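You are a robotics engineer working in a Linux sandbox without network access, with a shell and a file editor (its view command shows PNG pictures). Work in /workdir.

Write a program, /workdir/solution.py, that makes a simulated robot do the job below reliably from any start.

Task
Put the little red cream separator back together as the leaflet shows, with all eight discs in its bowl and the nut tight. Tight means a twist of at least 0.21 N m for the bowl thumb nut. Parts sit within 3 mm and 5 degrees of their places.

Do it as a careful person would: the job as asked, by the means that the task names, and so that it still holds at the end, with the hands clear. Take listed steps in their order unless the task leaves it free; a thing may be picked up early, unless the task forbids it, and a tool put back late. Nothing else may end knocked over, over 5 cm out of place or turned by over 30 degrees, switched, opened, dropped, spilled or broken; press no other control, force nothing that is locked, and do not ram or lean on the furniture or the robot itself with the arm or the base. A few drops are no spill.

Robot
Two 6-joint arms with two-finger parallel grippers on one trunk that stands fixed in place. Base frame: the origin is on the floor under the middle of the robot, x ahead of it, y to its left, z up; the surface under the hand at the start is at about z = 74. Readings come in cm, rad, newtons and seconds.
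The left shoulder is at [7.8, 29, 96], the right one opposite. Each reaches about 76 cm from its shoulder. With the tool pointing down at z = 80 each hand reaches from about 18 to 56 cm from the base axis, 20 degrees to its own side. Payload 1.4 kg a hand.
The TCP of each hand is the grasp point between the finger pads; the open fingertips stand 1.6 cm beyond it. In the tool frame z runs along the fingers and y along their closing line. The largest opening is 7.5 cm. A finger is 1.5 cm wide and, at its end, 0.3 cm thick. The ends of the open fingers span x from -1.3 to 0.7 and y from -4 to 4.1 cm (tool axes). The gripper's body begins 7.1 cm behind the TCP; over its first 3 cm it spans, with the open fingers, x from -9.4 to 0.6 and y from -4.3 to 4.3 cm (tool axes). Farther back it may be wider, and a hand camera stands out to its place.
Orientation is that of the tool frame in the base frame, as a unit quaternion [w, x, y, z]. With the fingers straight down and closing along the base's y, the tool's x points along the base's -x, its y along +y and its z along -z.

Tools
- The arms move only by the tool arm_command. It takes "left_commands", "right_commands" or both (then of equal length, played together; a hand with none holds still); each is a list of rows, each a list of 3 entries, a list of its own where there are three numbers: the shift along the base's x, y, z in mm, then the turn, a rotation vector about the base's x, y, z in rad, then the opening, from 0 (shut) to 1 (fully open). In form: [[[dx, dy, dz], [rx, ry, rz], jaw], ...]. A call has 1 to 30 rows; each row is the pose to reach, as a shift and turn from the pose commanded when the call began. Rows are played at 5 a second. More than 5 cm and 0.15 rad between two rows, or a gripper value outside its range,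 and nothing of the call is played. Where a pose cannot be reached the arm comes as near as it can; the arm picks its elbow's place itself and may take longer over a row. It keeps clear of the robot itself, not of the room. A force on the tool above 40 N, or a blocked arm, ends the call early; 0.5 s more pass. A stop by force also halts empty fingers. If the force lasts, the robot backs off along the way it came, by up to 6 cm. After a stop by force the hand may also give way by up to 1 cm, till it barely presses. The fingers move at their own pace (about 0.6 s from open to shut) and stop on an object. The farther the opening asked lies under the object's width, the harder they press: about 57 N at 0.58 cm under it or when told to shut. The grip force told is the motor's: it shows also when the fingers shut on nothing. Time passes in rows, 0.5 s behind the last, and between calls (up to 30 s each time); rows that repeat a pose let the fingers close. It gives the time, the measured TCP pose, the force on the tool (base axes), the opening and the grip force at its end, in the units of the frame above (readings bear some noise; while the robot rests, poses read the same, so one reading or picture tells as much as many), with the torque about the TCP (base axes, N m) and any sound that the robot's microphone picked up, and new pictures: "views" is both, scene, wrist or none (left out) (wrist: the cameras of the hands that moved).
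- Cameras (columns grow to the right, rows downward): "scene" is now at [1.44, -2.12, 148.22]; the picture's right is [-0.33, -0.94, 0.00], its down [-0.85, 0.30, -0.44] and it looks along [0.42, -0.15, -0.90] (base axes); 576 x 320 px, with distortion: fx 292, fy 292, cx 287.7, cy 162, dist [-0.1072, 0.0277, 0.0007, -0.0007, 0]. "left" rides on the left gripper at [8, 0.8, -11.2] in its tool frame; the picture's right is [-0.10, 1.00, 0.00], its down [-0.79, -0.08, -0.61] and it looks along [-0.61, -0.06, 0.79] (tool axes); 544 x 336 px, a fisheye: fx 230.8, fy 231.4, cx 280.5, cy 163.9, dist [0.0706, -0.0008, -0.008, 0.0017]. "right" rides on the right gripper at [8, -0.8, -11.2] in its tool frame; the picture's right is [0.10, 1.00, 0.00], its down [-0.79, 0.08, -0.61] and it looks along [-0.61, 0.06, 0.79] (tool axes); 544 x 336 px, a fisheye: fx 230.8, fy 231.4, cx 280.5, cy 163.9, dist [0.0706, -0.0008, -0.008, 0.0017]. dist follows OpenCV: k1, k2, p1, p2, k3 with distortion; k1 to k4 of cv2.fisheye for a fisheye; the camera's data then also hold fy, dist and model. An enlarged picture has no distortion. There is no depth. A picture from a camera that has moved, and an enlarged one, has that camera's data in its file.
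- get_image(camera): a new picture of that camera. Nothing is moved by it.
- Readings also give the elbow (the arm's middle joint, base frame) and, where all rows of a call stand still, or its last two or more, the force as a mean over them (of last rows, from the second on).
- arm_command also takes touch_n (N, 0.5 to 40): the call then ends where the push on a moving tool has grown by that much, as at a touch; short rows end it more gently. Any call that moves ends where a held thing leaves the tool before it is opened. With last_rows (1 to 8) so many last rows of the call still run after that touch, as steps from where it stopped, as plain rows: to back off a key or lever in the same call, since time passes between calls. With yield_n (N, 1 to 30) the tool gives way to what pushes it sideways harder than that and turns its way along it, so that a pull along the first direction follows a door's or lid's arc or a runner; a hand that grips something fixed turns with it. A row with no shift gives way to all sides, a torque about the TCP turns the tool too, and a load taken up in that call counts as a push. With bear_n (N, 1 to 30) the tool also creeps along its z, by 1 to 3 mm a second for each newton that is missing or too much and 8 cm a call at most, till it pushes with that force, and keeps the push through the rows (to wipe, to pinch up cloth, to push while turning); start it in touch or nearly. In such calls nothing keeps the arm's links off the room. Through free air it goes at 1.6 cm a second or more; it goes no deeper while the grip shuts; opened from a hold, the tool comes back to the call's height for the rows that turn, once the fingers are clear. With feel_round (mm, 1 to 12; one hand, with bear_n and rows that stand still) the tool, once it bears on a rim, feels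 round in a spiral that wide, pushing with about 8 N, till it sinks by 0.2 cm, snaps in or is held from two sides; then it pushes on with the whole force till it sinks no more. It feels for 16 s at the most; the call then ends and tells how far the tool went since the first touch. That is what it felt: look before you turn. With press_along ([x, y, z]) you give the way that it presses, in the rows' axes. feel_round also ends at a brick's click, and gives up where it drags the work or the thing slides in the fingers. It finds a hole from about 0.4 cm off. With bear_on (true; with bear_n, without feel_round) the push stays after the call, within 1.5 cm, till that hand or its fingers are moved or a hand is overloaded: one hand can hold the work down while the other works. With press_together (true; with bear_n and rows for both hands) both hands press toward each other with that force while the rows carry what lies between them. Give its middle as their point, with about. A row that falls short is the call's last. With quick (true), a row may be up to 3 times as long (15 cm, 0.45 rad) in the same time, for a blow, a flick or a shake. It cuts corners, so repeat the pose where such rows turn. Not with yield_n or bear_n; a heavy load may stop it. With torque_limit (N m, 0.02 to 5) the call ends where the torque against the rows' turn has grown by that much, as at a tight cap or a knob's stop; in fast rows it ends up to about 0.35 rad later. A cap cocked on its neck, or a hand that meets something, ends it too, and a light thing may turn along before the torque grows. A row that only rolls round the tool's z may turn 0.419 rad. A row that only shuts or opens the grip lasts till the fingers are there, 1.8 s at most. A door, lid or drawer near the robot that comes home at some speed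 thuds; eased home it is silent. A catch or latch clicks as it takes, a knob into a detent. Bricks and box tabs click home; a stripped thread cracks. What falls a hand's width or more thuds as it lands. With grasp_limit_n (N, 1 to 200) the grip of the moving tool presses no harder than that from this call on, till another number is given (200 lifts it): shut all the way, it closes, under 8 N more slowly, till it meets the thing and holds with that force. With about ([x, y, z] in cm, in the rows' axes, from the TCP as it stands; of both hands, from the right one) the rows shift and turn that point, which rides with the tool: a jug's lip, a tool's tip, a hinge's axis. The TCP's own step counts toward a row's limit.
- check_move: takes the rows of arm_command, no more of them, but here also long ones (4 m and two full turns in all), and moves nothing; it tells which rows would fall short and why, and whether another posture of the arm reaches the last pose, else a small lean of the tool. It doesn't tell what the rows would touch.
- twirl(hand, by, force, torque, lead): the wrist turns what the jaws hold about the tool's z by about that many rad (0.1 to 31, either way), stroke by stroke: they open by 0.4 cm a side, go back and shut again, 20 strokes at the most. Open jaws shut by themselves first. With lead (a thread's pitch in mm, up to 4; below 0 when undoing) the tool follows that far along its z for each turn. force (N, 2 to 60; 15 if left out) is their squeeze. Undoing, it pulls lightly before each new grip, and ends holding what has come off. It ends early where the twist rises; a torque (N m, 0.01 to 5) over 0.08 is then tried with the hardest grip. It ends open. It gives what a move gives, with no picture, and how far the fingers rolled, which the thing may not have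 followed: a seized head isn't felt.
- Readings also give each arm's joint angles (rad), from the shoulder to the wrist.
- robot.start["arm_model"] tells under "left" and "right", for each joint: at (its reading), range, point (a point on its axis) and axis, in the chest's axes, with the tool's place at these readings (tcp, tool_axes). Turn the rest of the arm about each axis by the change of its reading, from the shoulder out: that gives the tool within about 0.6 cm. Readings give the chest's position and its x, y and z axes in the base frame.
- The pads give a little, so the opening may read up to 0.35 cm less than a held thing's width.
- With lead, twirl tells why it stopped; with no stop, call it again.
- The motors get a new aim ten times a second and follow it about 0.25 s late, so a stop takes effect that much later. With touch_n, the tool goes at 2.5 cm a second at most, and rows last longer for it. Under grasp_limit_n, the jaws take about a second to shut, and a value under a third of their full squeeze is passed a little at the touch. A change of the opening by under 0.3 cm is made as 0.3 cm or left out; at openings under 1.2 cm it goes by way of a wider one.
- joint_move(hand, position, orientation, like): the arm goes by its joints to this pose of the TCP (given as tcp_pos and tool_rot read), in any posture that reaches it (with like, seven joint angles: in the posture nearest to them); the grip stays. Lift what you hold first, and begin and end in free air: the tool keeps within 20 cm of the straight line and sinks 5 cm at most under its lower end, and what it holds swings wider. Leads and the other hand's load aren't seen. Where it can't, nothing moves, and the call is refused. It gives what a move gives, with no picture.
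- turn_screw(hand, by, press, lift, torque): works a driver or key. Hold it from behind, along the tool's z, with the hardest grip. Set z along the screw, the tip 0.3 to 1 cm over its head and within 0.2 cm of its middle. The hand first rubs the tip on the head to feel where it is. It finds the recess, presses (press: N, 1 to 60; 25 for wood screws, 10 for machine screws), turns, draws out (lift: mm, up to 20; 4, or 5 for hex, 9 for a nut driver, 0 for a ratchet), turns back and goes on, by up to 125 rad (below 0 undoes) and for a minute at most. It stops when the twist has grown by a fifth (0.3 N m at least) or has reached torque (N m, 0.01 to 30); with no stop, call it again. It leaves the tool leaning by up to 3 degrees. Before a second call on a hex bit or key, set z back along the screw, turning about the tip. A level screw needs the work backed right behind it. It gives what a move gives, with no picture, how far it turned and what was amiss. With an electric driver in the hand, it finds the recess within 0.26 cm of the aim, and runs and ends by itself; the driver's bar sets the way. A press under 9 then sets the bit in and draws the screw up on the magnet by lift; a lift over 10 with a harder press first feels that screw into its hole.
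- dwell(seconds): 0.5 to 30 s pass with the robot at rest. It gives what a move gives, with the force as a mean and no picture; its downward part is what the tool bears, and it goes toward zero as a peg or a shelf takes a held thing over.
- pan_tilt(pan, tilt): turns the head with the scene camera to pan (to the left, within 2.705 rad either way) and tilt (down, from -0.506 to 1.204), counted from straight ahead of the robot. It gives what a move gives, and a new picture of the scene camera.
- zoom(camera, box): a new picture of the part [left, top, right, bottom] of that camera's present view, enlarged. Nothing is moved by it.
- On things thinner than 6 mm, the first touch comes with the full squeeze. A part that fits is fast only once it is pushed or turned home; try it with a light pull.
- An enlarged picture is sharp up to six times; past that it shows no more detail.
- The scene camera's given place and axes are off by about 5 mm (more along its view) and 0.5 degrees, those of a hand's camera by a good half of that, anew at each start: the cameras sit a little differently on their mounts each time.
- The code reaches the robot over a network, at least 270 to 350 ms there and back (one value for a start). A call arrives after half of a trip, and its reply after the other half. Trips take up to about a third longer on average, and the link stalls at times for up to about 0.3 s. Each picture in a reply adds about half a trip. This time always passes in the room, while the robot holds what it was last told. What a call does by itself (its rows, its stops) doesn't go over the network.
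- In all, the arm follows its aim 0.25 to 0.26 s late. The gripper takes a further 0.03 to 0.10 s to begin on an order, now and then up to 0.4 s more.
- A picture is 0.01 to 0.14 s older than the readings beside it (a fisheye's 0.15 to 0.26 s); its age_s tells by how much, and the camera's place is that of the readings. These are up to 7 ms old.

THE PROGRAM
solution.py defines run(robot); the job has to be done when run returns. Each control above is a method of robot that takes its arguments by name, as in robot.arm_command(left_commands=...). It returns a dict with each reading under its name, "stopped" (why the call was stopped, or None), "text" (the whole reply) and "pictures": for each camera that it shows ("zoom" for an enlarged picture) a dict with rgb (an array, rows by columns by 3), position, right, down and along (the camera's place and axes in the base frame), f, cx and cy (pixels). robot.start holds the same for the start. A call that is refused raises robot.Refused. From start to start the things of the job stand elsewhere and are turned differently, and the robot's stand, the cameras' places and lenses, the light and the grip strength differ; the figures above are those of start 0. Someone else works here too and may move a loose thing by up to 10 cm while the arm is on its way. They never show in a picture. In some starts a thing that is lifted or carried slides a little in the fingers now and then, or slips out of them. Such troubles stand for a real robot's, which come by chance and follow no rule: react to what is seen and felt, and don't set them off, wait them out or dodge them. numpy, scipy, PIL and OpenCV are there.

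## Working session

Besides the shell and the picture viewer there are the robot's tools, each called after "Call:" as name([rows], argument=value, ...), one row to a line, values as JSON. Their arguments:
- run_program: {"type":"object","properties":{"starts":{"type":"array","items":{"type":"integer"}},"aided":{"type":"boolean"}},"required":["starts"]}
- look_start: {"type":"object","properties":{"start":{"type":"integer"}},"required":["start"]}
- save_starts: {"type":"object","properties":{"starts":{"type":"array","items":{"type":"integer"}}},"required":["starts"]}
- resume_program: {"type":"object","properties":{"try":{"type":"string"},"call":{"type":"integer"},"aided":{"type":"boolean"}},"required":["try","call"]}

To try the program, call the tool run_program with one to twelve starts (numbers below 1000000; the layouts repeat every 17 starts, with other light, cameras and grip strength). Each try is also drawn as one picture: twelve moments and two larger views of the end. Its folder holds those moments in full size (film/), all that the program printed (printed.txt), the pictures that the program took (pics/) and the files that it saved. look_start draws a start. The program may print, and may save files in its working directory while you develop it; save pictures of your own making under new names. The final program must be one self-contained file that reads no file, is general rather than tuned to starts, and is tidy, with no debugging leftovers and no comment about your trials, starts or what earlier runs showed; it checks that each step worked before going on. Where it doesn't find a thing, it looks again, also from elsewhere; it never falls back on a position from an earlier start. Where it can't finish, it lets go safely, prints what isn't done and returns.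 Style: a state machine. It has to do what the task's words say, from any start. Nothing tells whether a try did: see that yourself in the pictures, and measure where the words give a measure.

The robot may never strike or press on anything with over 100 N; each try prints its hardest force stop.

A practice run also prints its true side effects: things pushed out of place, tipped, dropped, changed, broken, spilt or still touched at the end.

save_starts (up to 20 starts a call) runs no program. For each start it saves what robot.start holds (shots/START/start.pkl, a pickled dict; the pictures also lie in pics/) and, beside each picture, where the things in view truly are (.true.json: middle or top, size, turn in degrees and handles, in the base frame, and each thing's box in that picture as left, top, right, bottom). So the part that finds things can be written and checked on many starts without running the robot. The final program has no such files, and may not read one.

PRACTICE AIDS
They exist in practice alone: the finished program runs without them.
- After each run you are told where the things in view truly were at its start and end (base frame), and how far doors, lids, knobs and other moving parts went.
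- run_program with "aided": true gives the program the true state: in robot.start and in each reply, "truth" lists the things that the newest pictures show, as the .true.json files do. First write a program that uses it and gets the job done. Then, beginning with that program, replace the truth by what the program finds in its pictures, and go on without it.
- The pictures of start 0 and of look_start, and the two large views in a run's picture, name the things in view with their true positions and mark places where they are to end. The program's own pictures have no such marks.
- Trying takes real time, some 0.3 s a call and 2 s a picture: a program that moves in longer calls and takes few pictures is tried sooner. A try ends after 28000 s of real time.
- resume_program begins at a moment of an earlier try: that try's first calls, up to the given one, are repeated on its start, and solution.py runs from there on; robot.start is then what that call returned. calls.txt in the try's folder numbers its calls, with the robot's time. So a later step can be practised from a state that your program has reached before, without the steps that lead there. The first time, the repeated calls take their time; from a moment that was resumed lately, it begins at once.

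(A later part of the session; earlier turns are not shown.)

Call:
run_program(starts=[34,35,36,37,38,41,42,43,45,47,48,50], aided=true)

```text
start 34: the program ran to its end; ended at 1252 s after 446 calls; force stops 0; side effects: none; picture: runs/029_start34/film.png
truly, at the start (base frame, cm): separator stand middle [41.0, -10.0, 79.4], turned -90.0 degrees; bowl base middle [49.5, 3.0, 80.0], turned -90.0 degrees; bowl ring middle [50.0, 11.5, 76.1], turned -90.0 degrees; cone disc middle [27.0, 3.5, 76.7], turned -90.0 degrees; cone disc middle [27.0, 11.5, 76.7], turned -90.0 degrees; cone disc middle [27.0, 19.5, 76.7], turned -90.0 degrees; cone disc middle [27.0, 27.5, 76.7], turned -90.0 degrees; cone disc middle [34.5, 3.5, 76.7], turned -90.0 degrees; cone disc middle [34.5, 11.5, 76.7], turned -90.0 degrees; cone disc middle [34.5, 19.5, 76.7], turned -90.0 degrees; cone disc middle [34.5, 27.5, 76.7], turned -90.0 degrees; dividing disc middle [42.2, 11.5, 77.2], turned -90.0 degrees; bowl hood middle [48.5, 29.8, 77.9], turned -52.0 degrees; skim milk spout middle [28.5, -28.0, 77.5], turned -90.0 degrees; cream spout middle [40.5, -28.0, 77.0], turned -90.0 degrees; float chamber middle [25.1, -46.7, 77.0], turned -132.0 degrees
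truly, at the end (base frame, cm): separator stand middle [41.0, -10.1, 79.4], turned -90.0 degrees; bowl base middle [41.0, -10.1, 86.2], turned -122.0 degrees; bowl ring middle [41.0, -10.1, 83.9], turned -55.0 degrees; cone disc middle [41.1, -10.1, 85.2], turned -72.0 degrees; cone disc middle [41.0, -10.1, 86.0], turned -89.0 degrees; cone disc middle [41.1, -10.1, 84.8], turned -112.0 degrees; cone disc middle [41.1, -10.1, 85.6], turned -123.0 degrees; cone disc middle [41.0, -10.1, 86.3], turned -130.0 degrees; cone disc middle [41.0, -10.1, 87.1], turned -142.0 degrees; dividing disc middle [41.0, -10.1, 88.4], turned -129.0 degrees; bowl hood middle [41.0, -10.1, 87.1], turned -100.0 degrees; skim milk spout middle [39.4, -7.5, 85.8], turned 121.0 degrees; cream spout middle [39.5, -12.7, 89.8], turned -120.0 degrees; float chamber middle [41.0, -10.1, 93.3], turned -42.0 degrees; float middle [41.0, -10.0, 93.3], turned 86.0 degrees; milk tank middle [41.1, -10.0, 99.1], turned 71.0 degrees
done | step 19 setbacks 1 real 9110 s

start 35: the program ran to its end; ended at 1677 s after 611 calls; force stops 0; side effects: none; picture: runs/029_start35/film.png
truly, at the start (base frame, cm): separator stand middle [49.7, -0.8, 79.4], turned -89.0 degrees; bowl base middle [57.9, 12.4, 80.0], turned -89.0 degrees; bowl ring middle [58.3, 20.9, 76.1], turned -89.0 degrees; cone disc middle [35.4, 12.5, 76.7], turned -89.0 degrees; cone disc middle [35.3, 20.5, 76.7], turned -89.0 degrees; cone disc middle [35.1, 28.5, 76.7], turned -89.0 degrees; cone disc middle [35.0, 36.5, 76.7], turned -89.0 degrees; cone disc middle [42.9, 12.6, 76.7], turned -89.0 degrees; cone disc middle [42.8, 20.6, 76.7], turned -89.0 degrees; cone disc middle [42.6, 28.6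, 76.7], turned -89.0 degrees; cone disc middle [42.5, 36.6, 76.7], turned -89.0 degrees; dividing disc middle [50.5, 20.8, 77.2], turned -89.0 degrees; bowl hood middle [58.5, 33.4, 77.9], turned -79.0 degrees; skim milk spout middle [37.5, -19.0, 77.5], turned -89.0 degrees; cream spout middle [49.5, -18.8, 77.0], turned -89.0 degrees; float chamber middle [34.0, -43.7, 77.0], turned 33.0 degrees
truly, at the end (base frame, cm): separator stand middle [49.7, -0.7, 79.4], turned -89.0 degrees; skim milk spout middle [48.1, 1.8, 85.8], turned 123.0 degrees; cream spout middle [48.3, -3.3, 89.8], turned -120.0 degrees; float chamber middle [49.9, -0.6, 93.3], turned 101.0 degrees; float middle [50.0, -0.4, 93.3], turned -79.0 degrees; milk tank middle [50.0, -0.6, 99.1], turned -37.0 degrees; tank stopper middle [50.1, -0.6, 100.8], turned -69.0 degrees
done | step 19 setbacks 8 real 11850 s

start 36: the program ran to its end; ended at 1562 s after 564 calls; force stops 0; side effects: none; picture: runs/029_start36/film.png
truly, at the start (base frame, cm): separator stand middle [44.9, -10.5, 79.4], turned -90.0 degrees; bowl base middle [53.5, 2.5, 80.0], turned -90.0 degrees; bowl ring middle [54.0, 11.0, 76.1], turned -90.0 degrees; cone disc middle [31.0, 3.1, 76.7], turned -90.0 degrees; cone disc middle [31.0, 11.1, 76.7], turned -90.0 degrees; cone disc middle [31.1, 19.1, 76.7], turned -90.0 degrees; cone disc middle [31.1, 27.1, 76.7], turned -90.0 degrees; cone disc middle [38.5, 3.0, 76.7], turned -90.0 degrees; cone disc middle [38.5, 11.0, 76.7], turned -90.0 degrees; cone disc middle [38.6, 19.0, 76.7], turned -90.0 degrees; cone disc middle [38.6, 27.0, 76.7], turned -90.0 degrees; dividing disc middle [46.2, 11.0, 77.2], turned -90.0 degrees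; bowl hood middle [60.1, 21.4, 77.7], turned -163.0 degrees; skim milk spout middle [32.3, -28.5, 77.5], turned -90.0 degrees; cream spout middle [44.3, -28.6, 77.0], turned -90.0 degrees; float chamber middle [30.0, -49.8, 77.0], turned -36.0 degrees
truly, at the end (base frame, cm): separator stand middle [45.1, -10.6, 79.4], turned -90.0 degrees; dividing disc middle [50.5, 4.8, 76.4], turned 107.0 degrees; skim milk spout middle [43.5, -7.9, 85.8], turned 121.0 degrees; cream spout middle [43.6, -13.1, 89.8], turned -120.0 degrees; float chamber middle [45.2, -10.4, 93.3], turned 25.0 degrees; milk tank middle [45.1, -10.3, 99.1], turned -35.0 degrees; tank stopper middle [45.1, -10.3, 100.8], turned -67.0 degrees
Stopped: the dividing disc is not found.  Not done: dividing disc, bowl hood, thumb nut, skim milk spout, cream spout, float chamber, float, tank, plug
FAILURE the dividing disc is not found | step 19 setbacks 7 real 10059 s

start 37: the program ran to its end; ended at 1031 s after 425 calls; force stops 0; side effects: none; picture: runs/029_start37/film.png
truly, at the start (base frame, cm): separator stand middle [40.0, -17.5, 79.4], turned -89.0 degrees; bowl base middle [48.3, -4.4, 80.0], turned -89.0 degrees; bowl ring middle [48.7, 4.1, 76.1], turned -89.0 degrees; cone disc middle [25.8, -4.2, 76.7], turned -89.0 degrees; cone disc middle [25.7, 3.8, 76.7], turned -89.0 degrees; cone disc middle [25.6, 11.8, 76.7], turned -89.0 degrees; cone disc middle [25.5, 19.8, 76.7], turned -89.0 degrees; cone disc middle [33.3, -4.1, 76.7], turned -89.0 degrees; cone disc middle [33.2, 3.9, 76.7], turned -89.0 degrees; cone disc middle [33.1, 11.9, 76.7], turned -89.0 degrees; cone disc middle [33.0, 19.9, 76.7], turned -89.0 degrees; dividing disc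 middle [40.9, 4.0, 77.2], turned -89.0 degrees; bowl hood middle [54.4, 20.7, 77.8], turned -180.0 degrees; skim milk spout middle [27.7, -35.7, 77.5], turned -89.0 degrees; cream spout middle [39.7, -35.5, 77.0], turned -89.0 degrees; float chamber middle [27.5, -56.8, 77.0], turned -104.0 degrees
truly, at the end (base frame, cm): separator stand middle [40.0, -17.5, 79.4], turned -89.0 degrees; bowl base middle [40.0, -17.4, 86.2], turned -99.0 degrees; bowl ring middle [39.9, -17.5, 83.9], turned -159.0 degrees; cone disc middle [40.0, -17.4, 85.2], turned -139.0 degrees; cone disc middle [39.9, -17.4, 86.0], turned -130.0 degrees; cone disc middle [39.9, -17.4, 86.3], turned -137.0 degrees; cone disc middle [39.9, -17.4, 87.1], turned -143.0 degrees; cone disc middle [40.0, -17.4, 84.8], turned -108.0 degrees; cone disc middle [40.0, -17.4, 85.6], turned -123.0 degrees; cone disc middle [39.9, -17.4, 88.2], turned 50.0 degrees; cone disc middle [39.9, -17.4, 86.7], turned -131.0 degrees; dividing disc middle [39.9, -17.4, 89.9], turned -98.0 degrees; bowl hood middle [54.4, 20.7, 77.7], turned -180.0 degrees; skim milk spout middle [27.7, -35.7, 77.5], turned -89.0 degrees; cream spout middle [39.7, -35.5, 77.0], turned -89.0 degrees; float chamber middle [27.5, -56.8, 77.0], turned -104.0 degrees
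Stopped: the dividing disc does not sit right.  Not done: dividing disc, bowl hood, thumb nut, skim milk spout, cream spout, float chamber, float, tank, plug
FAILURE the dividing disc does not sit right | step 10 setbacks 15 real 4883 s

start 38: the program ran to its end; ended at 1363 s after 514 calls; force stops 0; side effects: none; picture: runs/029_start38/film.png
truly, at the start (base frame, cm): separator stand middle [46.0, -10.0, 79.4], turned -90.0 degrees; bowl base middle [54.5, 3.0, 80.0], turned -90.0 degrees; bowl ring middle [55.0, 11.5, 76.1], turned -90.0 degrees; cone disc middle [32.0, 3.5, 76.7], turned -90.0 degrees; cone disc middle [32.0, 11.5, 76.7], turned -90.0 degrees; cone disc middle [32.0, 19.5, 76.7], turned -90.0 degrees; cone disc middle [32.0, 27.5, 76.7], turned -90.0 degrees; cone disc middle [39.5, 3.5, 76.7], turned -90.0 degrees; cone disc middle [39.5, 11.5, 76.7], turned -90.0 degrees; cone disc middle [39.5, 19.5, 76.7], turned -90.0 degrees; cone disc middle [39.5, 27.5, 76.7], turned -90.0 degrees; dividing disc middle [47.2, 11.5, 77.2], turned -90.0 degrees; bowl hood middle [50.8, 30.3, 77.9], turned -15.0 degrees; skim milk spout middle [33.5, -28.1, 77.5], turned -90.0 degrees; cream spout middle [45.5, -28.1, 77.0], turned -90.0 degrees; float chamber middle [31.8, -47.6, 77.0], turned -5.0 degrees
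truly, at the end (base frame, cm): separator stand middle [46.1, -10.1, 79.4], turned -90.0 degrees; bowl base middle [46.1, -10.1, 86.2], turned -135.0 degrees; bowl ring middle [46.0, -10.1, 83.9], turned -65.0 degrees; cone disc middle [46.1, -10.1, 85.2], turned -133.0 degrees; cone disc middle [46.1, -10.1, 86.0], turned -153.0 degrees; cone disc middle [46.1, -10.1, 86.7], turned -151.0 degrees; cone disc middle [46.0, -10.1, 84.8], turned -130.0 degrees; cone disc middle [46.1, -10.1, 85.6], turned -133.0 degrees; cone disc middle [46.1, -10.1, 86.3], turned -150.0 degrees; cone disc middle [46.1, -10.1, 87.1], turned -141.0 degrees; dividing disc middle [46.0, -10.1, 88.4], turned -132.0 degrees; bowl hood middle [46.0, -10.1, 87.1], turned -66.0 degrees; skim milk spout middle [44.5, -7.4, 85.8], turned 121.0 degrees; cream spout middle [44.5, -12.5, 89.8], turned -121.0 degrees; float chamber middle [46.1, -9.8, 93.3], turned 41.0 degrees; float middle [46.1, -9.5, 93.3], turned -72.0 degrees
done | step 19 setbacks 4 real 8722 s

start 41: the program ran to its end; ended at 925 s after 351 calls; force stops 0; side effects: skimmer hood on the floor; picture: runs/029_start41/film.png
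truly, at the start (base frame, cm): separator stand middle [46.0, -20.0, 79.4], turned -90.0 degrees; bowl base middle [57.4, -7.0, 79.8], turned -94.0 degrees; bowl ring middle [55.0, 1.5, 76.1], turned -90.0 degrees; cone disc middle [32.0, -6.5, 76.7], turned -90.0 degrees; cone disc middle [32.0, 1.5, 76.7], turned -90.0 degrees; cone disc middle [32.0, 9.5, 76.7], turned -90.0 degrees; cone disc middle [32.0, 17.5, 76.7], turned -90.0 degrees; cone disc middle [39.5, -6.5, 76.7], turned -90.0 degrees; cone disc middle [39.5, 1.5, 76.7], turned -90.0 degrees; cone disc middle [39.5, 9.5, 76.7], turned -90.0 degrees; cone disc middle [39.5, 17.5, 76.7], turned -90.0 degrees; dividing disc middle [47.2, 1.5, 77.2], turned -90.0 degrees; bowl hood middle [56.5, 12.2, 77.9], turned 117.0 degrees; skim milk spout middle [33.5, -38.1, 77.5], turned -90.0 degrees; cream spout middle [45.5, -38.1, 77.0], turned -90.0 degrees; float chamber middle [32.0, -65.7, 77.0], turned 152.0 degrees
truly, at the end (base frame, cm): separator stand middle [46.0, -20.0, 79.4], turned -90.0 degrees; bowl base middle [46.1, -20.0, 86.2], turned -94.0 degrees; bowl ring middle [46.1, -19.9, 83.9], turned -147.0 degrees; cone disc middle [46.0, -20.0, 85.2], turned -100.0 degrees; cone disc middle [46.0, -19.9, 86.0], turned -121.0 degrees; cone disc middle [46.0, -20.0, 86.7], turned -136.0 degrees; cone disc middle [46.1, -20.0, 87.5], turned -145.0 degrees; cone disc middle [46.0, -20.0, 84.8], turned -111.0 degrees; cone disc middle [46.0, -20.0, 85.6], turned -123.0 degrees; cone disc middle [46.1, -20.0, 86.3], turned -117.0 degrees; cone disc middle [46.1, -20.0, 87.1], turned -137.0 degrees; dividing disc middle [46.0, -20.0, 88.4], turned -100.0 degrees; bowl hood middle [-13.6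, -108.3, 3.0], turned -118.0 degrees; skim milk spout middle [44.4, -17.4, 85.8], turned 123.0 degrees; cream spout middle [44.5, -22.5, 89.8], turned -120.0 degrees; float chamber middle [46.2, -19.9, 93.3], turned -140.0 degrees
Stopped: the bowl hood is not found.  Not done: bowl hood, thumb nut, skim milk spout, cream spout, float chamber, float, tank, plug
FAILURE the bowl hood is not found | step 19 setbacks 1 real 4096 s

start 42: the program ran to its end; ended at 1396 s after 494 calls; force stops 0; side effects: none; picture: runs/029_start42/film.png
truly, at the start (base frame, cm): separator stand middle [40.3, -14.6, 79.4], turned -88.0 degrees; bowl base middle [42.8, -0.6, 79.8], turned 91.0 degrees; bowl ring middle [48.7, 7.1, 76.1], turned -88.0 degrees; cone disc middle [25.9, -1.6, 76.7], turned -88.0 degrees; cone disc middle [25.7, 6.4, 76.7], turned -88.0 degrees; cone disc middle [25.4, 14.4, 76.7], turned -88.0 degrees; cone disc middle [25.2, 22.4, 76.7], turned -88.0 degrees; cone disc middle [33.4, -1.3, 76.7], turned -88.0 degrees; cone disc middle [33.2, 6.6, 76.7], turned -88.0 degrees; cone disc middle [32.9, 14.6, 76.7], turned -88.0 degrees; cone disc middle [32.7, 22.6, 76.7], turned -88.0 degrees; dividing disc middle [40.9, 6.9, 77.2], turned -88.0 degrees; bowl hood middle [51.3, 16.2, 77.9], turned 178.0 degrees; skim milk spout middle [28.4, -33.1, 77.5], turned -88.0 degrees; cream spout middle [40.4, -32.7, 77.0], turned -88.0 degrees; float chamber middle [29.1, -56.7, 77.0], turned 81.0 degrees
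truly, at the end (base frame, cm): separator stand middle [40.5, -14.8, 79.4], turned -88.0 degrees; cone disc middle [25.5, 21.7, 77.2], turned -30.0 degrees; dividing disc middle [41.0, 6.8, 77.2], turned -88.0 degrees; skim milk spout middle [39.0, -12.1, 85.8], turned 119.0 degrees; cream spout middle [39.0, -17.4, 89.8], turned -119.0 degrees; float chamber middle [40.6, -14.7, 93.3], turned 152.0 degrees; float middle [40.7, -14.7, 93.3], turned -76.0 degrees; milk tank middle [40.6, -14.6, 99.1], turned 45.0 degrees; tank stopper middle [40.6, -14.6, 100.8], turned -57.0 degrees
Stopped: the cone disc is not found.  Not done: cone disc, dividing disc, bowl hood, thumb nut, skim milk spout, cream spout, float chamber, float, tank, plug
FAILURE the cone disc is not found | step 19 setbacks 3 real 9049 s

start 43: the program ran to its end; ended at 1370 s after 501 calls; force stops 0; side effects: none; picture: runs/029_start43/film.png
truly, at the start (base frame, cm): separator stand middle [41.0, -20.0, 79.4], turned -90.0 degrees; bowl base middle [49.5, -7.0, 80.0], turned -90.0 degrees; bowl ring middle [50.0, 1.5, 76.1], turned -90.0 degrees; cone disc middle [27.0, -6.5, 76.7], turned -90.0 degrees; cone disc middle [27.0, 1.5, 76.7], turned -90.0 degrees; cone disc middle [27.0, 9.5, 76.7], turned -90.0 degrees; cone disc middle [27.0, 17.5, 76.7], turned -90.0 degrees; cone disc middle [34.5, -6.5, 76.7], turned -90.0 degrees; cone disc middle [34.5, 1.5, 76.7], turned -90.0 degrees; cone disc middle [34.5, 9.5, 76.7], turned -90.0 degrees; cone disc middle [34.5, 17.5, 76.7], turned -90.0 degrees; dividing disc middle [42.2, 1.5, 77.2], turned -90.0 degrees; bowl hood middle [49.8, 15.4, 77.9], turned 11.0 degrees; skim milk spout middle [28.5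, -38.0, 77.5], turned -90.0 degrees; cream spout middle [40.5, -38.0, 77.0], turned -90.0 degrees; float chamber middle [28.1, -66.4, 76.8], turned -1.0 degrees
truly, at the end (base frame, cm): separator stand middle [41.1, -20.0, 79.4], turned -90.0 degrees; bowl base middle [41.1, -20.0, 86.2], turned -134.0 degrees; bowl ring middle [41.1, -20.0, 83.9], turned 172.0 degrees; bowl hood middle [41.2, -20.0, 87.1], turned -21.0 degrees; skim milk spout middle [39.5, -17.4, 85.8], turned 122.0 degrees; cream spout middle [39.6, -22.6, 89.8], turned -121.0 degrees; float chamber middle [41.2, -19.9, 93.3], turned 80.0 degrees; milk tank middle [41.3, -19.9, 99.1], turned 44.0 degrees; tank stopper middle [41.3, -19.8, 100.8], turned -54.0 degrees; bowl thumb nut middle [41.1, -20.0, 90.7], turned 103.0 degrees
done | step 19 setbacks 2 real 9665 s

start 45: the program ran to its end; ended at 1457 s after 558 calls; force stops 0; side effects: skimmer hood is still touched; picture: runs/029_start45/film.png
truly, at the start (base frame, cm): separator stand middle [50.1, -0.6, 79.4], turned -90.0 degrees; bowl base middle [58.5, 12.5, 80.0], turned -90.0 degrees; bowl ring middle [59.0, 21.0, 76.1], turned -90.0 degrees; cone disc middle [36.0, 12.8, 76.7], turned -90.0 degrees; cone disc middle [36.0, 20.8, 76.7], turned -90.0 degrees; cone disc middle [35.9, 28.8, 76.7], turned -90.0 degrees; cone disc middle [35.9, 36.8, 76.7], turned -90.0 degrees; cone disc middle [43.5, 12.9, 76.7], turned -90.0 degrees; cone disc middle [43.5, 20.9, 76.7], turned -90.0 degrees; cone disc middle [43.4, 28.9, 76.7], turned -90.0 degrees; cone disc middle [43.4, 36.9, 76.7], turned -90.0 degrees; dividing disc middle [51.2, 20.9, 77.2], turned -90.0 degrees; bowl hood middle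 [63.1, 34.1, 77.9], turned 81.0 degrees; skim milk spout middle [37.7, -18.7, 77.5], turned -90.0 degrees; cream spout middle [49.7, -18.6, 77.0], turned -90.0 degrees; float chamber middle [34.3, -41.1, 77.0], turned 168.0 degrees
truly, at the end (base frame, cm): separator stand middle [50.2, -0.6, 79.4], turned -90.0 degrees; bowl base middle [50.2, -0.7, 86.2], turned 45.0 degrees; bowl ring middle [50.1, -0.7, 83.9], turned 110.0 degrees; cone disc middle [50.2, -0.6, 85.2], turned 35.0 degrees; cone disc middle [50.2, -0.6, 86.0], turned 26.0 degrees; cone disc middle [50.2, -0.6, 86.7], turned 14.0 degrees; cone disc middle [50.2, -0.6, 87.5], turned 6.0 degrees; cone disc middle [50.2, -0.6, 84.8], turned 42.0 degrees; cone disc middle [50.2, -0.6, 85.6], turned 27.0 degrees; cone disc middle [50.2, -0.6, 86.3], turned 14.0 degrees; cone disc middle [50.2, -0.6, 87.1], turned 4.0 degrees; dividing disc middle [50.2, -0.7, 88.4], turned 26.0 degrees; bowl hood middle [50.2, -0.7, 87.1], turned 42.0 degrees; skim milk spout middle [37.7, -18.7, 77.5], turned -90.0 degrees; cream spout middle [49.7, -18.7, 77.0], turned -90.0 degrees; float chamber middle [34.3, -41.1, 77.0], turned 168.0 degrees
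TIMECAP | step 12 setbacks 2 real 13402 s

start 47: the program ran to its end; ended at 1293 s after 481 calls; force stops 0; side effects: none; picture: runs/029_start47/film.png
truly, at the start (base frame, cm): separator stand middle [45.4, -5.1, 79.4], turned -90.0 degrees; bowl base middle [54.0, 7.8, 80.0], turned -90.0 degrees; bowl ring middle [54.6, 16.3, 76.1], turned -90.0 degrees; cone disc middle [31.6, 8.5, 76.7], turned -90.0 degrees; cone disc middle [31.6, 16.5, 76.7], turned -90.0 degrees; cone disc middle [31.7, 24.5, 76.7], turned -90.0 degrees; cone disc middle [31.7, 32.5, 76.7], turned -90.0 degrees; cone disc middle [39.1, 8.4, 76.7], turned -90.0 degrees; cone disc middle [39.1, 16.4, 76.7], turned -90.0 degrees; cone disc middle [39.2, 24.4, 76.7], turned -90.0 degrees; cone disc middle [39.2, 32.4, 76.7], turned -90.0 degrees; dividing disc middle [46.8, 16.3, 77.2], turned -90.0 degrees; bowl hood middle [59.1, 31.4, 77.9], turned 123.0 degrees; skim milk spout middle [32.8, -23.1, 77.5], turned -90.0 degrees; cream spout middle [44.8, -23.2, 77.0], turned -90.0 degrees; float chamber middle [31.6, -45.1, 77.0], turned 180.0 degrees
truly, at the end (base frame, cm): separator stand middle [45.6, -5.3, 79.4], turned -91.0 degrees; bowl base middle [45.6, -5.3, 86.2], turned -136.0 degrees; bowl ring middle [45.5, -5.3, 83.9], turned -69.0 degrees; cone disc middle [45.6, -5.3, 85.2], turned -132.0 degrees; cone disc middle [45.6, -5.3, 86.0], turned -135.0 degrees; cone disc middle [45.6, -5.3, 86.7], turned -139.0 degrees; cone disc middle [45.6, -5.3, 84.8], turned -142.0 degrees; cone disc middle [45.6, -5.3, 85.6], turned -137.0 degrees; cone disc middle [45.6, -5.3, 86.3], turned -149.0 degrees; cone disc middle [45.6, -5.3, 87.1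], turned 177.0 degrees; dividing disc middle [45.6, -5.3, 88.4], turned -139.0 degrees; bowl hood middle [45.6, -5.3, 87.1], turned 64.0 degrees; skim milk spout middle [44.0, -2.6, 85.8], turned 120.0 degrees; cream spout middle [43.9, -7.8, 89.8], turned -121.0 degrees; float chamber middle [45.6, -5.2, 93.3], turned -113.0 degrees; float middle [45.5, -5.1, 93.3], turned -72.0 degrees
done | step 19 setbacks 2 real 8849 s

start 48: the program ran to its end; ended at 857 s after 362 calls; force stops 0; side effects: none; picture: runs/029_start48/film.png
truly, at the start (base frame, cm): separator stand middle [51.0, -15.0, 79.4], turned -90.0 degrees; bowl base middle [52.7, -1.4, 79.8], turned 90.0 degrees; bowl ring middle [60.0, 6.5, 76.1], turned -90.0 degrees; cone disc middle [37.0, -1.5, 76.7], turned -90.0 degrees; cone disc middle [37.0, 6.5, 76.7], turned -90.0 degrees; cone disc middle [37.0, 14.5, 76.7], turned -90.0 degrees; cone disc middle [37.0, 22.5, 76.7], turned -90.0 degrees; cone disc middle [44.5, -1.5, 76.7], turned -90.0 degrees; cone disc middle [44.5, 6.5, 76.7], turned -90.0 degrees; cone disc middle [44.5, 14.5, 76.7], turned -90.0 degrees; cone disc middle [44.5, 22.5, 76.7], turned -90.0 degrees; dividing disc middle [52.2, 6.5, 77.2], turned -90.0 degrees; bowl hood middle [56.2, 14.6, 77.9], turned 85.0 degrees; skim milk spout middle [38.5, -33.0, 77.5], turned -90.0 degrees; cream spout middle [50.5, -33.0, 77.0], turned -90.0 degrees; float chamber middle [38.4, -57.7, 77.0], turned 91.0 degrees
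truly, at the end (base frame, cm): separator stand middle [51.0, -15.0, 79.4], turned -90.0 degrees; bowl base middle [51.0, -15.0, 86.2], turned 80.0 degrees; bowl ring middle [51.0, -15.0, 83.9], turned -65.0 degrees; cone disc middle [51.0, -15.0, 85.2], turned -106.0 degrees; cone disc middle [51.0, -15.0, 86.0], turned -117.0 degrees; cone disc middle [51.0, -15.0, 86.8], turned -113.0 degrees; cone disc middle [51.0, -15.0, 87.2], turned -93.0 degrees; cone disc middle [51.0, -15.0, 84.8], turned -111.0 degrees; cone disc middle [51.0, -15.0, 85.6], turned -120.0 degrees; cone disc middle [51.0, -15.0, 86.4], turned -120.0 degrees; cone disc middle [44.9, 22.9, 77.2], turned -84.0 degrees; dividing disc middle [52.2, 6.5, 77.2], turned -90.0 degrees; bowl hood middle [56.2, 14.6, 77.9], turned 85.0 degrees; skim milk spout middle [38.5, -33.0, 77.5], turned -90.0 degrees; cream spout middle [50.5, -33.0, 77.0], turned -90.0 degrees; float chamber middle [38.4, -57.7, 77.0], turned 91.0 degrees
Stopped: the cone disc is not found.  Not done: cone disc, dividing disc, bowl hood, thumb nut, skim milk spout, cream spout, float chamber, float, tank, plug
FAILURE the cone disc is not found | step 9 setbacks 5 real 3833 s

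start 50: the program ran to its end; ended at 1654 s after 588 calls; force stops 0; side effects: skimmer tank is still touched; picture: runs/029_start50/film.png
truly, at the start (base frame, cm): separator stand middle [51.0, -5.0, 79.4], turned -90.0 degrees; bowl base middle [55.2, 7.8, 79.8], turned -126.0 degrees; bowl ring middle [60.0, 16.5, 76.1], turned -90.0 degrees; cone disc middle [37.0, 8.5, 76.7], turned -90.0 degrees; cone disc middle [37.0, 16.5, 76.7], turned -90.0 degrees; cone disc middle [37.0, 24.5, 76.7], turned -90.0 degrees; cone disc middle [37.0, 32.5, 76.7], turned -90.0 degrees; cone disc middle [44.5, 8.5, 76.7], turned -90.0 degrees; cone disc middle [44.5, 16.5, 76.7], turned -90.0 degrees; cone disc middle [44.5, 24.5, 76.7], turned -90.0 degrees; cone disc middle [44.5, 32.5, 76.7], turned -90.0 degrees; dividing disc middle [52.2, 16.5, 77.2], turned -90.0 degrees; bowl hood middle [65.9, 28.6, 77.8], turned -150.0 degrees; skim milk spout middle [38.5, -23.1, 77.5], turned -90.0 degrees; cream spout middle [50.5, -23.1, 77.0], turned -90.0 degrees; float chamber middle [36.2, -42.8, 77.0], turned -25.0 degrees
truly, at the end (base frame, cm): separator stand middle [51.0, -5.0, 79.4], turned -90.0 degrees; bowl base middle [51.0, -5.0, 86.2], turned -173.0 degrees; bowl ring middle [51.0, -5.0, 83.9], turned -56.0 degrees; cone disc middle [51.0, -5.0, 85.2], turned -130.0 degrees; cone disc middle [51.0, -5.0, 86.0], turned -155.0 degrees; cone disc middle [51.0, -5.0, 86.7], turned -133.0 degrees; cone disc middle [51.0, -5.0, 87.5], turned -156.0 degrees; cone disc middle [51.0, -5.0, 84.8], turned -130.0 degrees; cone disc middle [51.0, -5.0, 85.6], turned -136.0 degrees; cone disc middle [51.0, -5.0, 86.3], turned -134.0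 degrees; cone disc middle [51.0, -5.0, 87.1], turned -166.0 degrees; dividing disc middle [51.0, -5.0, 88.4], turned -134.0 degrees; bowl hood middle [51.1, -5.1, 87.1], turned 135.0 degrees; skim milk spout middle [49.5, -2.4, 85.8], turned 121.0 degrees; cream spout middle [49.6, -7.6, 89.8], turned -121.0 degrees; float chamber middle [51.2, -4.9, 93.3], turned 44.0 degrees
TIMECAP | step 17 setbacks 4 real 11913 s
```

```bash
cd /workdir; for s in 34 35 36 37 38 41 42 43 45 47 48 50; do echo "=== $s"; grep -E "layout|INJECT|setback|BLOCKED|FAILURE|SKIP|RELAY|ROUTE|STOP|SOUND|TIMECAP" runs/029_start$s/log.txt | cut -c1-170; done
```

```text
=== 34
layout 0
INJECT drop at [32.75 24.3  92.24] width 0.0
  [164 429s] setback keeps slipping out of the fingers
   [320] STOP stopped in row 23 (right hand): the torque grew by the amount asked; the commanded pose is now the measured one
   [334] STOP stopped in row 10 (right hand): the torque grew by the amount asked; the commanded pose is now the measured one
   ROUTE gap -0.1 (ends 2.7 0.6)
   ROUTE gap -0.1 (ends 0.3 2.3)
=== 35
layout 1
   [43] SOUND heard: thud
INJECT drop at [55.36 12.   94.04] width 0.0
  [44 129s] setback keeps slipping out of the fingers
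  [152 402s] setback does not go onto its seat
   [433] STOP stopped in row 15 (left hand): the torque grew by the amount asked; the commanded pose is now the measured one
   [441] STOP stopped in row 4 (left hand): the torque grew by the amount asked; the commanded pose is now the measured one
   [446] STOP stopped in row 3 (left hand): the torque grew by the amount asked; the commanded pose is now the measured one
   BLOCKED Blocked() travel lead [-0.  0.  0.] [-0. -0. -0.]right hand out of reach, approached as far as the arm can: row 24 (row 24: joint 4 at its end (1 is at the sho
  [455 1232s] setback can't be reached
   BLOCKED Blocked() travel lead [0. 0. 0.] [-0. -0. -0.]right hand out of reach, approached as far as the arm can: row 21 (row 21: joint 4 at its end (1 is at the should
  [467 1262s] setback can't be reached
  [529 1420s] setback is not where it was
  [533 1436s] setback is not where it was
  [559 1532s] setback is not where it was
  [578 1590s] setback does not go onto its seat
=== 36
layout 2
   [204] SOUND heard: thud
INJECT drop at [46.99  4.01 95.73] width 0.07
  [205 534s] setback keeps slipping out of the fingers
  [215 542s] setback can't be brought to its place by either arm
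FAILURE the dividing disc is not found
SKIP
== step 12 thumb nut left cost 2.4 RELAY tilt 20 at [46.83 29.02 74.9 ]
   [381] STOP stopped in row 26 (right hand): the torque grew by the amount asked; the commanded pose is now the measured one
   [395] STOP stopped in row 4 (right hand): the torque grew by the amount asked; the commanded pose is now the measured one
   [466] SOUND heard: thud
INJECT drop at [ 49.47 -14.86  97.96] width 0.0
  [467 1318s] setback keeps slipping out of the fingers
  [475 1341s] setback is not where it was
  [480 1356s] setback is not where it was
  [530 1481s] setback does not go onto its seat
  [534 1490s] setback does not go onto its seat
FAILURE the dividing disc is not found
=== 37
layout 3
   [124] SOUND heard: thud
   [124] STOP stopped in row 8 (right hand): the held thing left the tool; the commanded pose is now the measured one
  [124 327s] setback keeps slipping out of the fingers
  [147 390s] setback is not where it was
  [153 413s] setback is not where it was
  [260 692s] setback does not sit right
  [270 713s] setback does not go onto its seat
  [281 733s] setback does not sit right
  [296 764s] setback does not sit right
  [310 792s] setback does not sit right
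  [324 820s] setback does not sit right
  [341 855s] setback does not sit right
  [362 899s] setback does not sit right
  [372 920s] setback does not go onto its seat
  [387 952s] setback does not sit right
  [402 982s] setback does not sit right
  [418 1014s] setback does not sit right
FAILURE the dividing disc does not sit right
FAILURE the dividing disc does not sit right
=== 38
layout 4
INJECT tower shift
  [115 295s] setback can't be lined up, for the separator is not seen
  [208 536s] setback does not go onto its seat
== step 12 thumb nut left cost 2.4 RELAY tilt 20 at [46.61 22.87 74.9 ]
   [372] STOP stopped in row 25 (right hand): the held thing left the tool; the commanded pose is now the measured one
  [372 1015s] setback keeps slipping out of the fingers
   [380] STOP stopped in row 3 (right hand): the torque grew by the amount asked; the commanded pose is now the measured one
   [386] STOP stopped in row 4 (right hand): the torque grew by the amount asked; the commanded pose is now the measured one
   [421] SOUND heard: thud
INJECT drop at [ 45.83 -16.4   94.64] width 0.0
  [422 1140s] setback keeps slipping out of the fingers
=== 41
layout 7
== step 11 bowl hood left cost 2.6 RELAY tilt 35 at [57.28 12.38 74.9 ]
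   [223] SOUND heard: thud, thud
INJECT drop at [ 42.38 -21.91  94.88] width 0.1
  [224 600s] setback keeps slipping out of the fingers
FAILURE the bowl hood is not found
SKIP
FAILURE the bowl hood is not found
=== 42
layout 8
  [162 419s] setback does not go onto its seat
INJECT drop at [27.01 19.07 96.21] width 0.02
  [181 466s] setback keeps slipping out of the fingers
FAILURE the cone disc is not found
SKIP
   [330] STOP stopped in row 27 (right hand): the torque grew by the amount asked; the commanded pose is now the measured one
   [347] STOP stopped in row 7 (right hand): the torque grew by the amount asked; the commanded pose is now the measured one
INJECT drop at [ 50.29 -47.76  95.46] width 0.0
  [431 1209s] setback keeps slipping out of the fingers
FAILURE the cone disc is not found
=== 43
layout 9
INJECT drop at [43.28  2.11 91.03] width 0.0
  [232 605s] setback keeps slipping out of the fingers
   [306] STOP stopped in row 7 (right hand): the torque grew by the amount asked; the commanded pose is now the measured one
   [371] STOP stopped in row 25 (right hand): the held thing left the tool; the commanded pose is now the measured one
  [371 1047s] setback keeps slipping out of the fingers
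   [379] STOP stopped in row 4 (right hand): the torque grew by the amount asked; the commanded pose is now the measured one
   [385] STOP stopped in row 4 (right hand): the torque grew by the amount asked; the commanded pose is now the measured one
=== 45
layout 1
INJECT drop at [56.07 15.55 93.72] width 0.0
  [40 104s] setback keeps slipping out of the fingers
  [62 158s] setback does not sit right
   [352] STOP stopped in row 12 (right hand): the torque grew by the amount asked; the commanded pose is now the measured one
   [376] STOP stopped in row 12 (right hand): the torque grew by the amount asked; the commanded pose is now the measured one
   [411] STOP stopped in row 11 (right hand): the torque grew by the amount asked; the commanded pose is now the measured one
   [466] STOP stopped in row 9 (right hand): the torque grew by the amount asked; the commanded pose is now the measured one
   [553] STOP stopped in row 13 (right hand): the torque grew by the amount asked; the commanded pose is now the measured one
TIMECAP
=== 47
layout 13
  [123 312s] setback does not go onto its seat
   [332] STOP stopped in row 22 (right hand): the torque grew by the amount asked; the commanded pose is now the measured one
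   [350] STOP stopped in row 4 (right hand): the torque grew by the amount asked; the commanded pose is now the measured one
   [367] SOUND heard: thud
INJECT drop at [ 35.82 -12.09  97.14] width 0.0
  [368 1016s] setback keeps slipping out of the fingers
=== 48
layout 14
   [57] STOP stopped in row 6 (left hand): the held thing left the tool; the commanded pose is now the measured one
  [57 147s] setback keeps slipping out of the fingers
  [126 254s] setback does not sit right
  [159 339s] setback does not go onto its seat
  [277 640s] setback is not held fit for its seat
  [286 664s] setback is not where it was
FAILURE the cone disc is not found
FAILURE the cone disc is not found
=== 50
layout 16
  [176 473s] setback does not go onto its seat
== step 11 bowl hood left cost 6.7 RELAY tilt 50 at [64.37 28.08 74.68]
  [253 688s] setback does not go onto its seat
== step 12 thumb nut left cost 2.2 RELAY tilt 15 at [51.33 24.97 74.9 ]
   [447] STOP stopped in row 6 (right hand): the torque grew by the amount asked; the commanded pose is now the measured one
   [468] STOP stopped in row 3 (right hand): the torque grew by the amount asked; the commanded pose is now the measured one
   [487] STOP stopped in row 6 (right hand): the held thing left the tool; the commanded pose is now the measured one
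  [487 1380s] setback keeps slipping out of the fingers
  [580 1632s] setback does not go onto its seat
TIMECAP
```

```bash
cd /workdir; cat dev/lg.sh; sed -n '/== step 1 /,/== step 3 /p' runs/029_start48/log.txt | cut -c1-200 | head -120
```

```text
#!/bin/bash
# dev/lg.sh RUN [from-pattern] : compact log
sed -n "/${2:-.}/,\$p" /workdir/runs/$1/log.txt | grep -v 'travel None' | sed 's/-0\. /0 /g; s/-0\.\]/0]/g; s/\([0-9]\)\. /\1 /g; s/\([0-9]\)\.\]/\1]/g; s/\([ [(-]\)0\./\1./g; s/  */ /g; s/\[ /[/g; s/ \]/]/g' | cut -c1-230
== step 1 bowl ring left cost 13.0 tilt 45 at [60.28  6.45 75.9 ]
  [49 128s] approach fit(0.55/172 [-0.05  0.15  0.3 ] [-0.6 -0.2 -0.1]) T[-0.24  0.04  0.02] t0 y-90.0
  [52 133s] descend [-0.13  0.04 -0.14] [-0.1  0.3 -0.3] F[-11.   2.   1.] g0
  [54 138s] at grip [0.16 0.04 0.23] [-0.2  0.   0.2]
  [55 143s] closed 2.57 F[-8.  1.  1.] g16
  [56 144s] lifted 2.57 F[-10.   2.  -1.] g15
   [57] STOP stopped in row 6 (left hand): the held thing left the tool; the commanded pose is now the measured one
-> recover
  [57 147s] setback keeps slipping out of the fingers
-> look_around
  [61 158s] around True T[  0.25  -0.04 -13.95] t0 y-95.0
== step 1 bowl ring left cost 13.5 tilt 45 at [59.23  6.81 75.9 ]
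  [72 176s] approach fit(0.56/95 [-0.03  0.04 -0.02] [-0.1  0.  -0. ]) T[-0.22  0.07  0.03] t0 y-95.0
  [74 180s] descend [ 0.02  0.02 -0.13] [-0.3 -0.4  0.1] F[-0.  1.  2.] g0
  [74 180s] at grip [ 0.02  0.02 -0.13] [-0.3 -0.4  0.1]
  [75 184s] closed 2.57 F[-1. -0.  0.] g14
  [76 186s] lifted 2.57 F[-2. -0. -4.] g14
  [87 201s] tower fit(0.70/151 [ 0.17 -0.2   0.41] [-0.4 -0.   0.2]) fit(0.47/333 [-0.01  0.05  0.03] [-0.4  0.1 -0. ])
  [87 201s] measure fit(0.47/171 [-0.07  0.07 -0.08] [0.7 0.6 0.1]) T[-0.31  0.18  0.02] t1 y-65.0
  [87 201s] room [0.02 0.49] [0.54 0.52]
  [98 216s] tower fit(0.60/261 [-0.    0.01  0.02] [0.1 0.  0. ]) fit(0.52/265 [-0.01  0.04  0.02] [-0.2  0.2 -0. ])
  [98 216s] measure fit(0.52/155 [-0.06  0.08  0.03] [-0.1 -0.1 -0. ]) T[-0.19  0.07 -0.04] t1 y-65.0
  [98 216s] room [0.4  0.89] [0.52 0.5 ]
  [101 223s] aim 0.21 0.78 [0.19 0.08 0.31] [ 0.  -0.2  0. ]
  [102 225s] descend 0.78 [-0.09 -0.    1.04] [-0.1  0.1 -0. ] F[-1. -0.  1.] g18
  [103 227s] settled [ 0.03 -0.07  0.85] [-0.2 -0.1 -0. ]
  [115 241s] tower fit(0.72/145 [-0.02 -0.04 -0.03] [ 0.1  0.2 -0. ]) fit(0.49/282 [-0.02  0.03  0.02] [-0.2 -0.1  0. ])
  [115 241s] verify 0.67 0.00 [ 0.1  -0.19  0.26] [3.8 1.9 0. ] T[-0.24  0.11 -0.07] t4 y-65.0 z[83.7, 84.5]
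  [126 254s] tower fit(0.72/93 [-0.09  0.11 -0.15] [ 0.2  0.2 -0.1]) fit(0.46/200 [-0.02  0.03  0.01] [-0.2 -0.1  0. ])
  [126 254s] verify 0.64 0.00 [-0.   -0.06  0.3 ] [2.5 0.6 0. ] T[-0.13 -0.02 -0.11] t4 y-65.0 z[83.7, 84.5]
  [126 254s] setback does not sit right
== step 1 bowl ring right cost 1.9 tilt 30 at [ 51.22 -15.17  84.03]
  [129 268s] approach fit(0.73/180 [ 0.08 -0.18  0.02] [1.6 1.1 0. ]) T[-0.17  0.04 -0.1 ] t4 y-65.0
  [132 274s] descend [-0.01 -0.02 -0.12] [ 0.   0.1 -0.1] F[-4. -2.  0.] g0
  [132 274s] at grip [-0.01 -0.02 -0.12] [ 0.   0.1 -0.1]
  [133 277s] closed 5.81 F[-1. -0.  0.] g16
  [134 278s] lifted 5.81 F[-6. -1. -1.] g15
  [135 278s] tower fit(0.69/282 [-0.01  0.1   0.13] [-0.  -0.2 -0.2]) fit(0.64/222 [-0.04 -0.05  0.02] [ 0.2 -0.1  0. ])
  [135 278s] measure fit(0.68/157 [0.07 0.02 0.1 ] [-0.4 -0.6 -0. ]) T[-0.21  0.15 -0.06] t4 y-65.0
  [135 278s] room [0.59 1.15] [1.15 1.13]
  [138 287s] aim 0.23 3.65 [-0.21 -0.2  -0.19] [ 0.2 -0.   0. ]
  [139 287s] tower fit(0.69/301 [-0.    0.02 -0.05] [-0.2 -0.  -0.1]) fit(0.63/275 [-0.01 -0.01 -0.01] [ 0. -0. -0.])
  [139 287s] measure fit(0.70/163 [ 0.01  0.   -0.01] [-0.1  0.1 -0. ]) T[-0.26  0.07 -0.02] t0 y-65.0
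  [139 287s] room [0.38 1.15] [1.17 1.13]
  [142 295s] aim 0.27 0.37 [ 0.12 -0.02  0.01] [-0.1 -0.   0. ]
  [143 296s] descend 0.53 [0.05 0.02 0.5 ] [ 0.1  0.1 -0. ] F[0. 0. 2.] g16
  [143 296s] settled [0.05 0.02 0.5 ] [ 0.1  0.1 -0. ]
  [146 301s] tower fit(0.74/283 [ 0.03 -0.01  0.01] [-0.1  0.1 -0. ]) fit(0.63/300 [-0.02 -0.03  0.02] [ 0.2 -0.1 -0. ])
  [146 301s] verify 0.73 0.00 [0.03 0.02 0.05] [0. 0. 0.] T[-0.27  0.11 -0.05] t0 y-65.0 z[83.7, 84.1]
== step 2 cone disc right cost 0.0 tilt 15 at [44.74 -1.54 76.1 ]
  [148 310s] approach fit(0.67/127 [ 0.05 -0.07  0.02] [ 0.  0. -0.]) T[-0.24  0.05  0.  ] t0 y-90.0
  [150 314s] descend [ 0.03 -0.03  0.21] [-0.  -0.  -0.1] F[-1. -1.  1.] g0
  [151 316s] at grip [ 0.12 -0.01 -0.17] [-0.2  0.2 -0.1]
  [152 318s] closed 4.82 F[2. 2. 1.] g14
  [153 321s] lifted 4.82 F[ 1.  1. -1.] g14
  [155 327s] tower fit(0.75/342 [-0.03 -0.03 -0.12] [-0.   0.  -0.1]) fit(0.66/261 [-0.04 -0.04  0.04] [ 0.2 -0.1 -0. ]) fit(0.73/170 [-0.   -0.01 -0.  ] [ 0.  0. -0.])
  [155 327s] measure fit(0.58/127 [ 0.03  0.01 -0.1 ] [-2.9  6.4  0.1]) T[-0.27  0.13 -0.01] t7 y-110.0
  [155 327s] room [2.02 2.02] [0.76 0.69]
  [157 334s] tower fit(0.77/326 [-0.    0.04  0.  ] [-0.  0. -0.]) fit(0.66/242 [-0.04 -0.02  0.04] [ 0.1 -0.1  0. ]) fit(0.73/166 [-0.    0.    0.01] [-0.  0.  0.])
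  [157 334s] measure fit(0.60/125 [-0.02 -0.01  0.01] [-0.2  0.3  0. ]) T[-0.17  0.08 -0.06] t1 y-110.0
  [157 334s] room [2.01 2.01] [0.77 0.7 ]
  [158 338s] aim 0.22 0.80 [-0.06  0.02 -0.03] [-0.4  0.7 -0. ]
  [159 339s] descend 5.25 [ 0.02 -0.03  5.8 ] [ 0.2 -0.5  0. ] F[4. 0. 2.] g14
  [159 339s] setback does not go onto its seat
  [161 341s] tower fit(0.77/323 [0.02 0.13 0.02] [-0. -0.  0.]) fit(0.61/237 [-0.04 -0.03  0.03] [ 0.2 -0.  -0. ]) fit(0.70/166 [-0.02  0.    0.03] [ 0.2 -0.1  0. ])
  [161 341s] measure fit(0.61/125 [-0.02 -0.01  0.01] [-0.   0.1  0. ]) T[-0.24  0.04 -0.06] t0 y-110.0
  [161 341s] room [2.01 2.01] [0.77 0.71]
  [163 347s] aim 0.14 0.45 [0.04 0.05 0.05] [-0.  -0.2 -0. ]
  [164 349s] descend 5.25 [0.05 0.01 5.63] [ 0.2 -0.2  0. ] F[ 0. -0.  2.] g14
  [167 353s] tower fit(0.74/284 [ 0.03  0.02 -0.02] [-0.1  0.  -0. ]) fit(0.68/212 [-0.   -0.01 -0.01] [-0.  0. -0.]) fit(0.72/150 [0.   0.01 0.02] [-0.  0.  0.])
  [167 353s] verify 0.77 0.00 [-0.06 -0.01  0.04] [ 0.  -0.1  0. ] T[-0.16  0.14 -0.07] t0 y-111.0 z[84.2, 85.4]
== step 3 cone disc right cost 0.0 tilt 15 at [37.22 -1.56 76.1 ]
```

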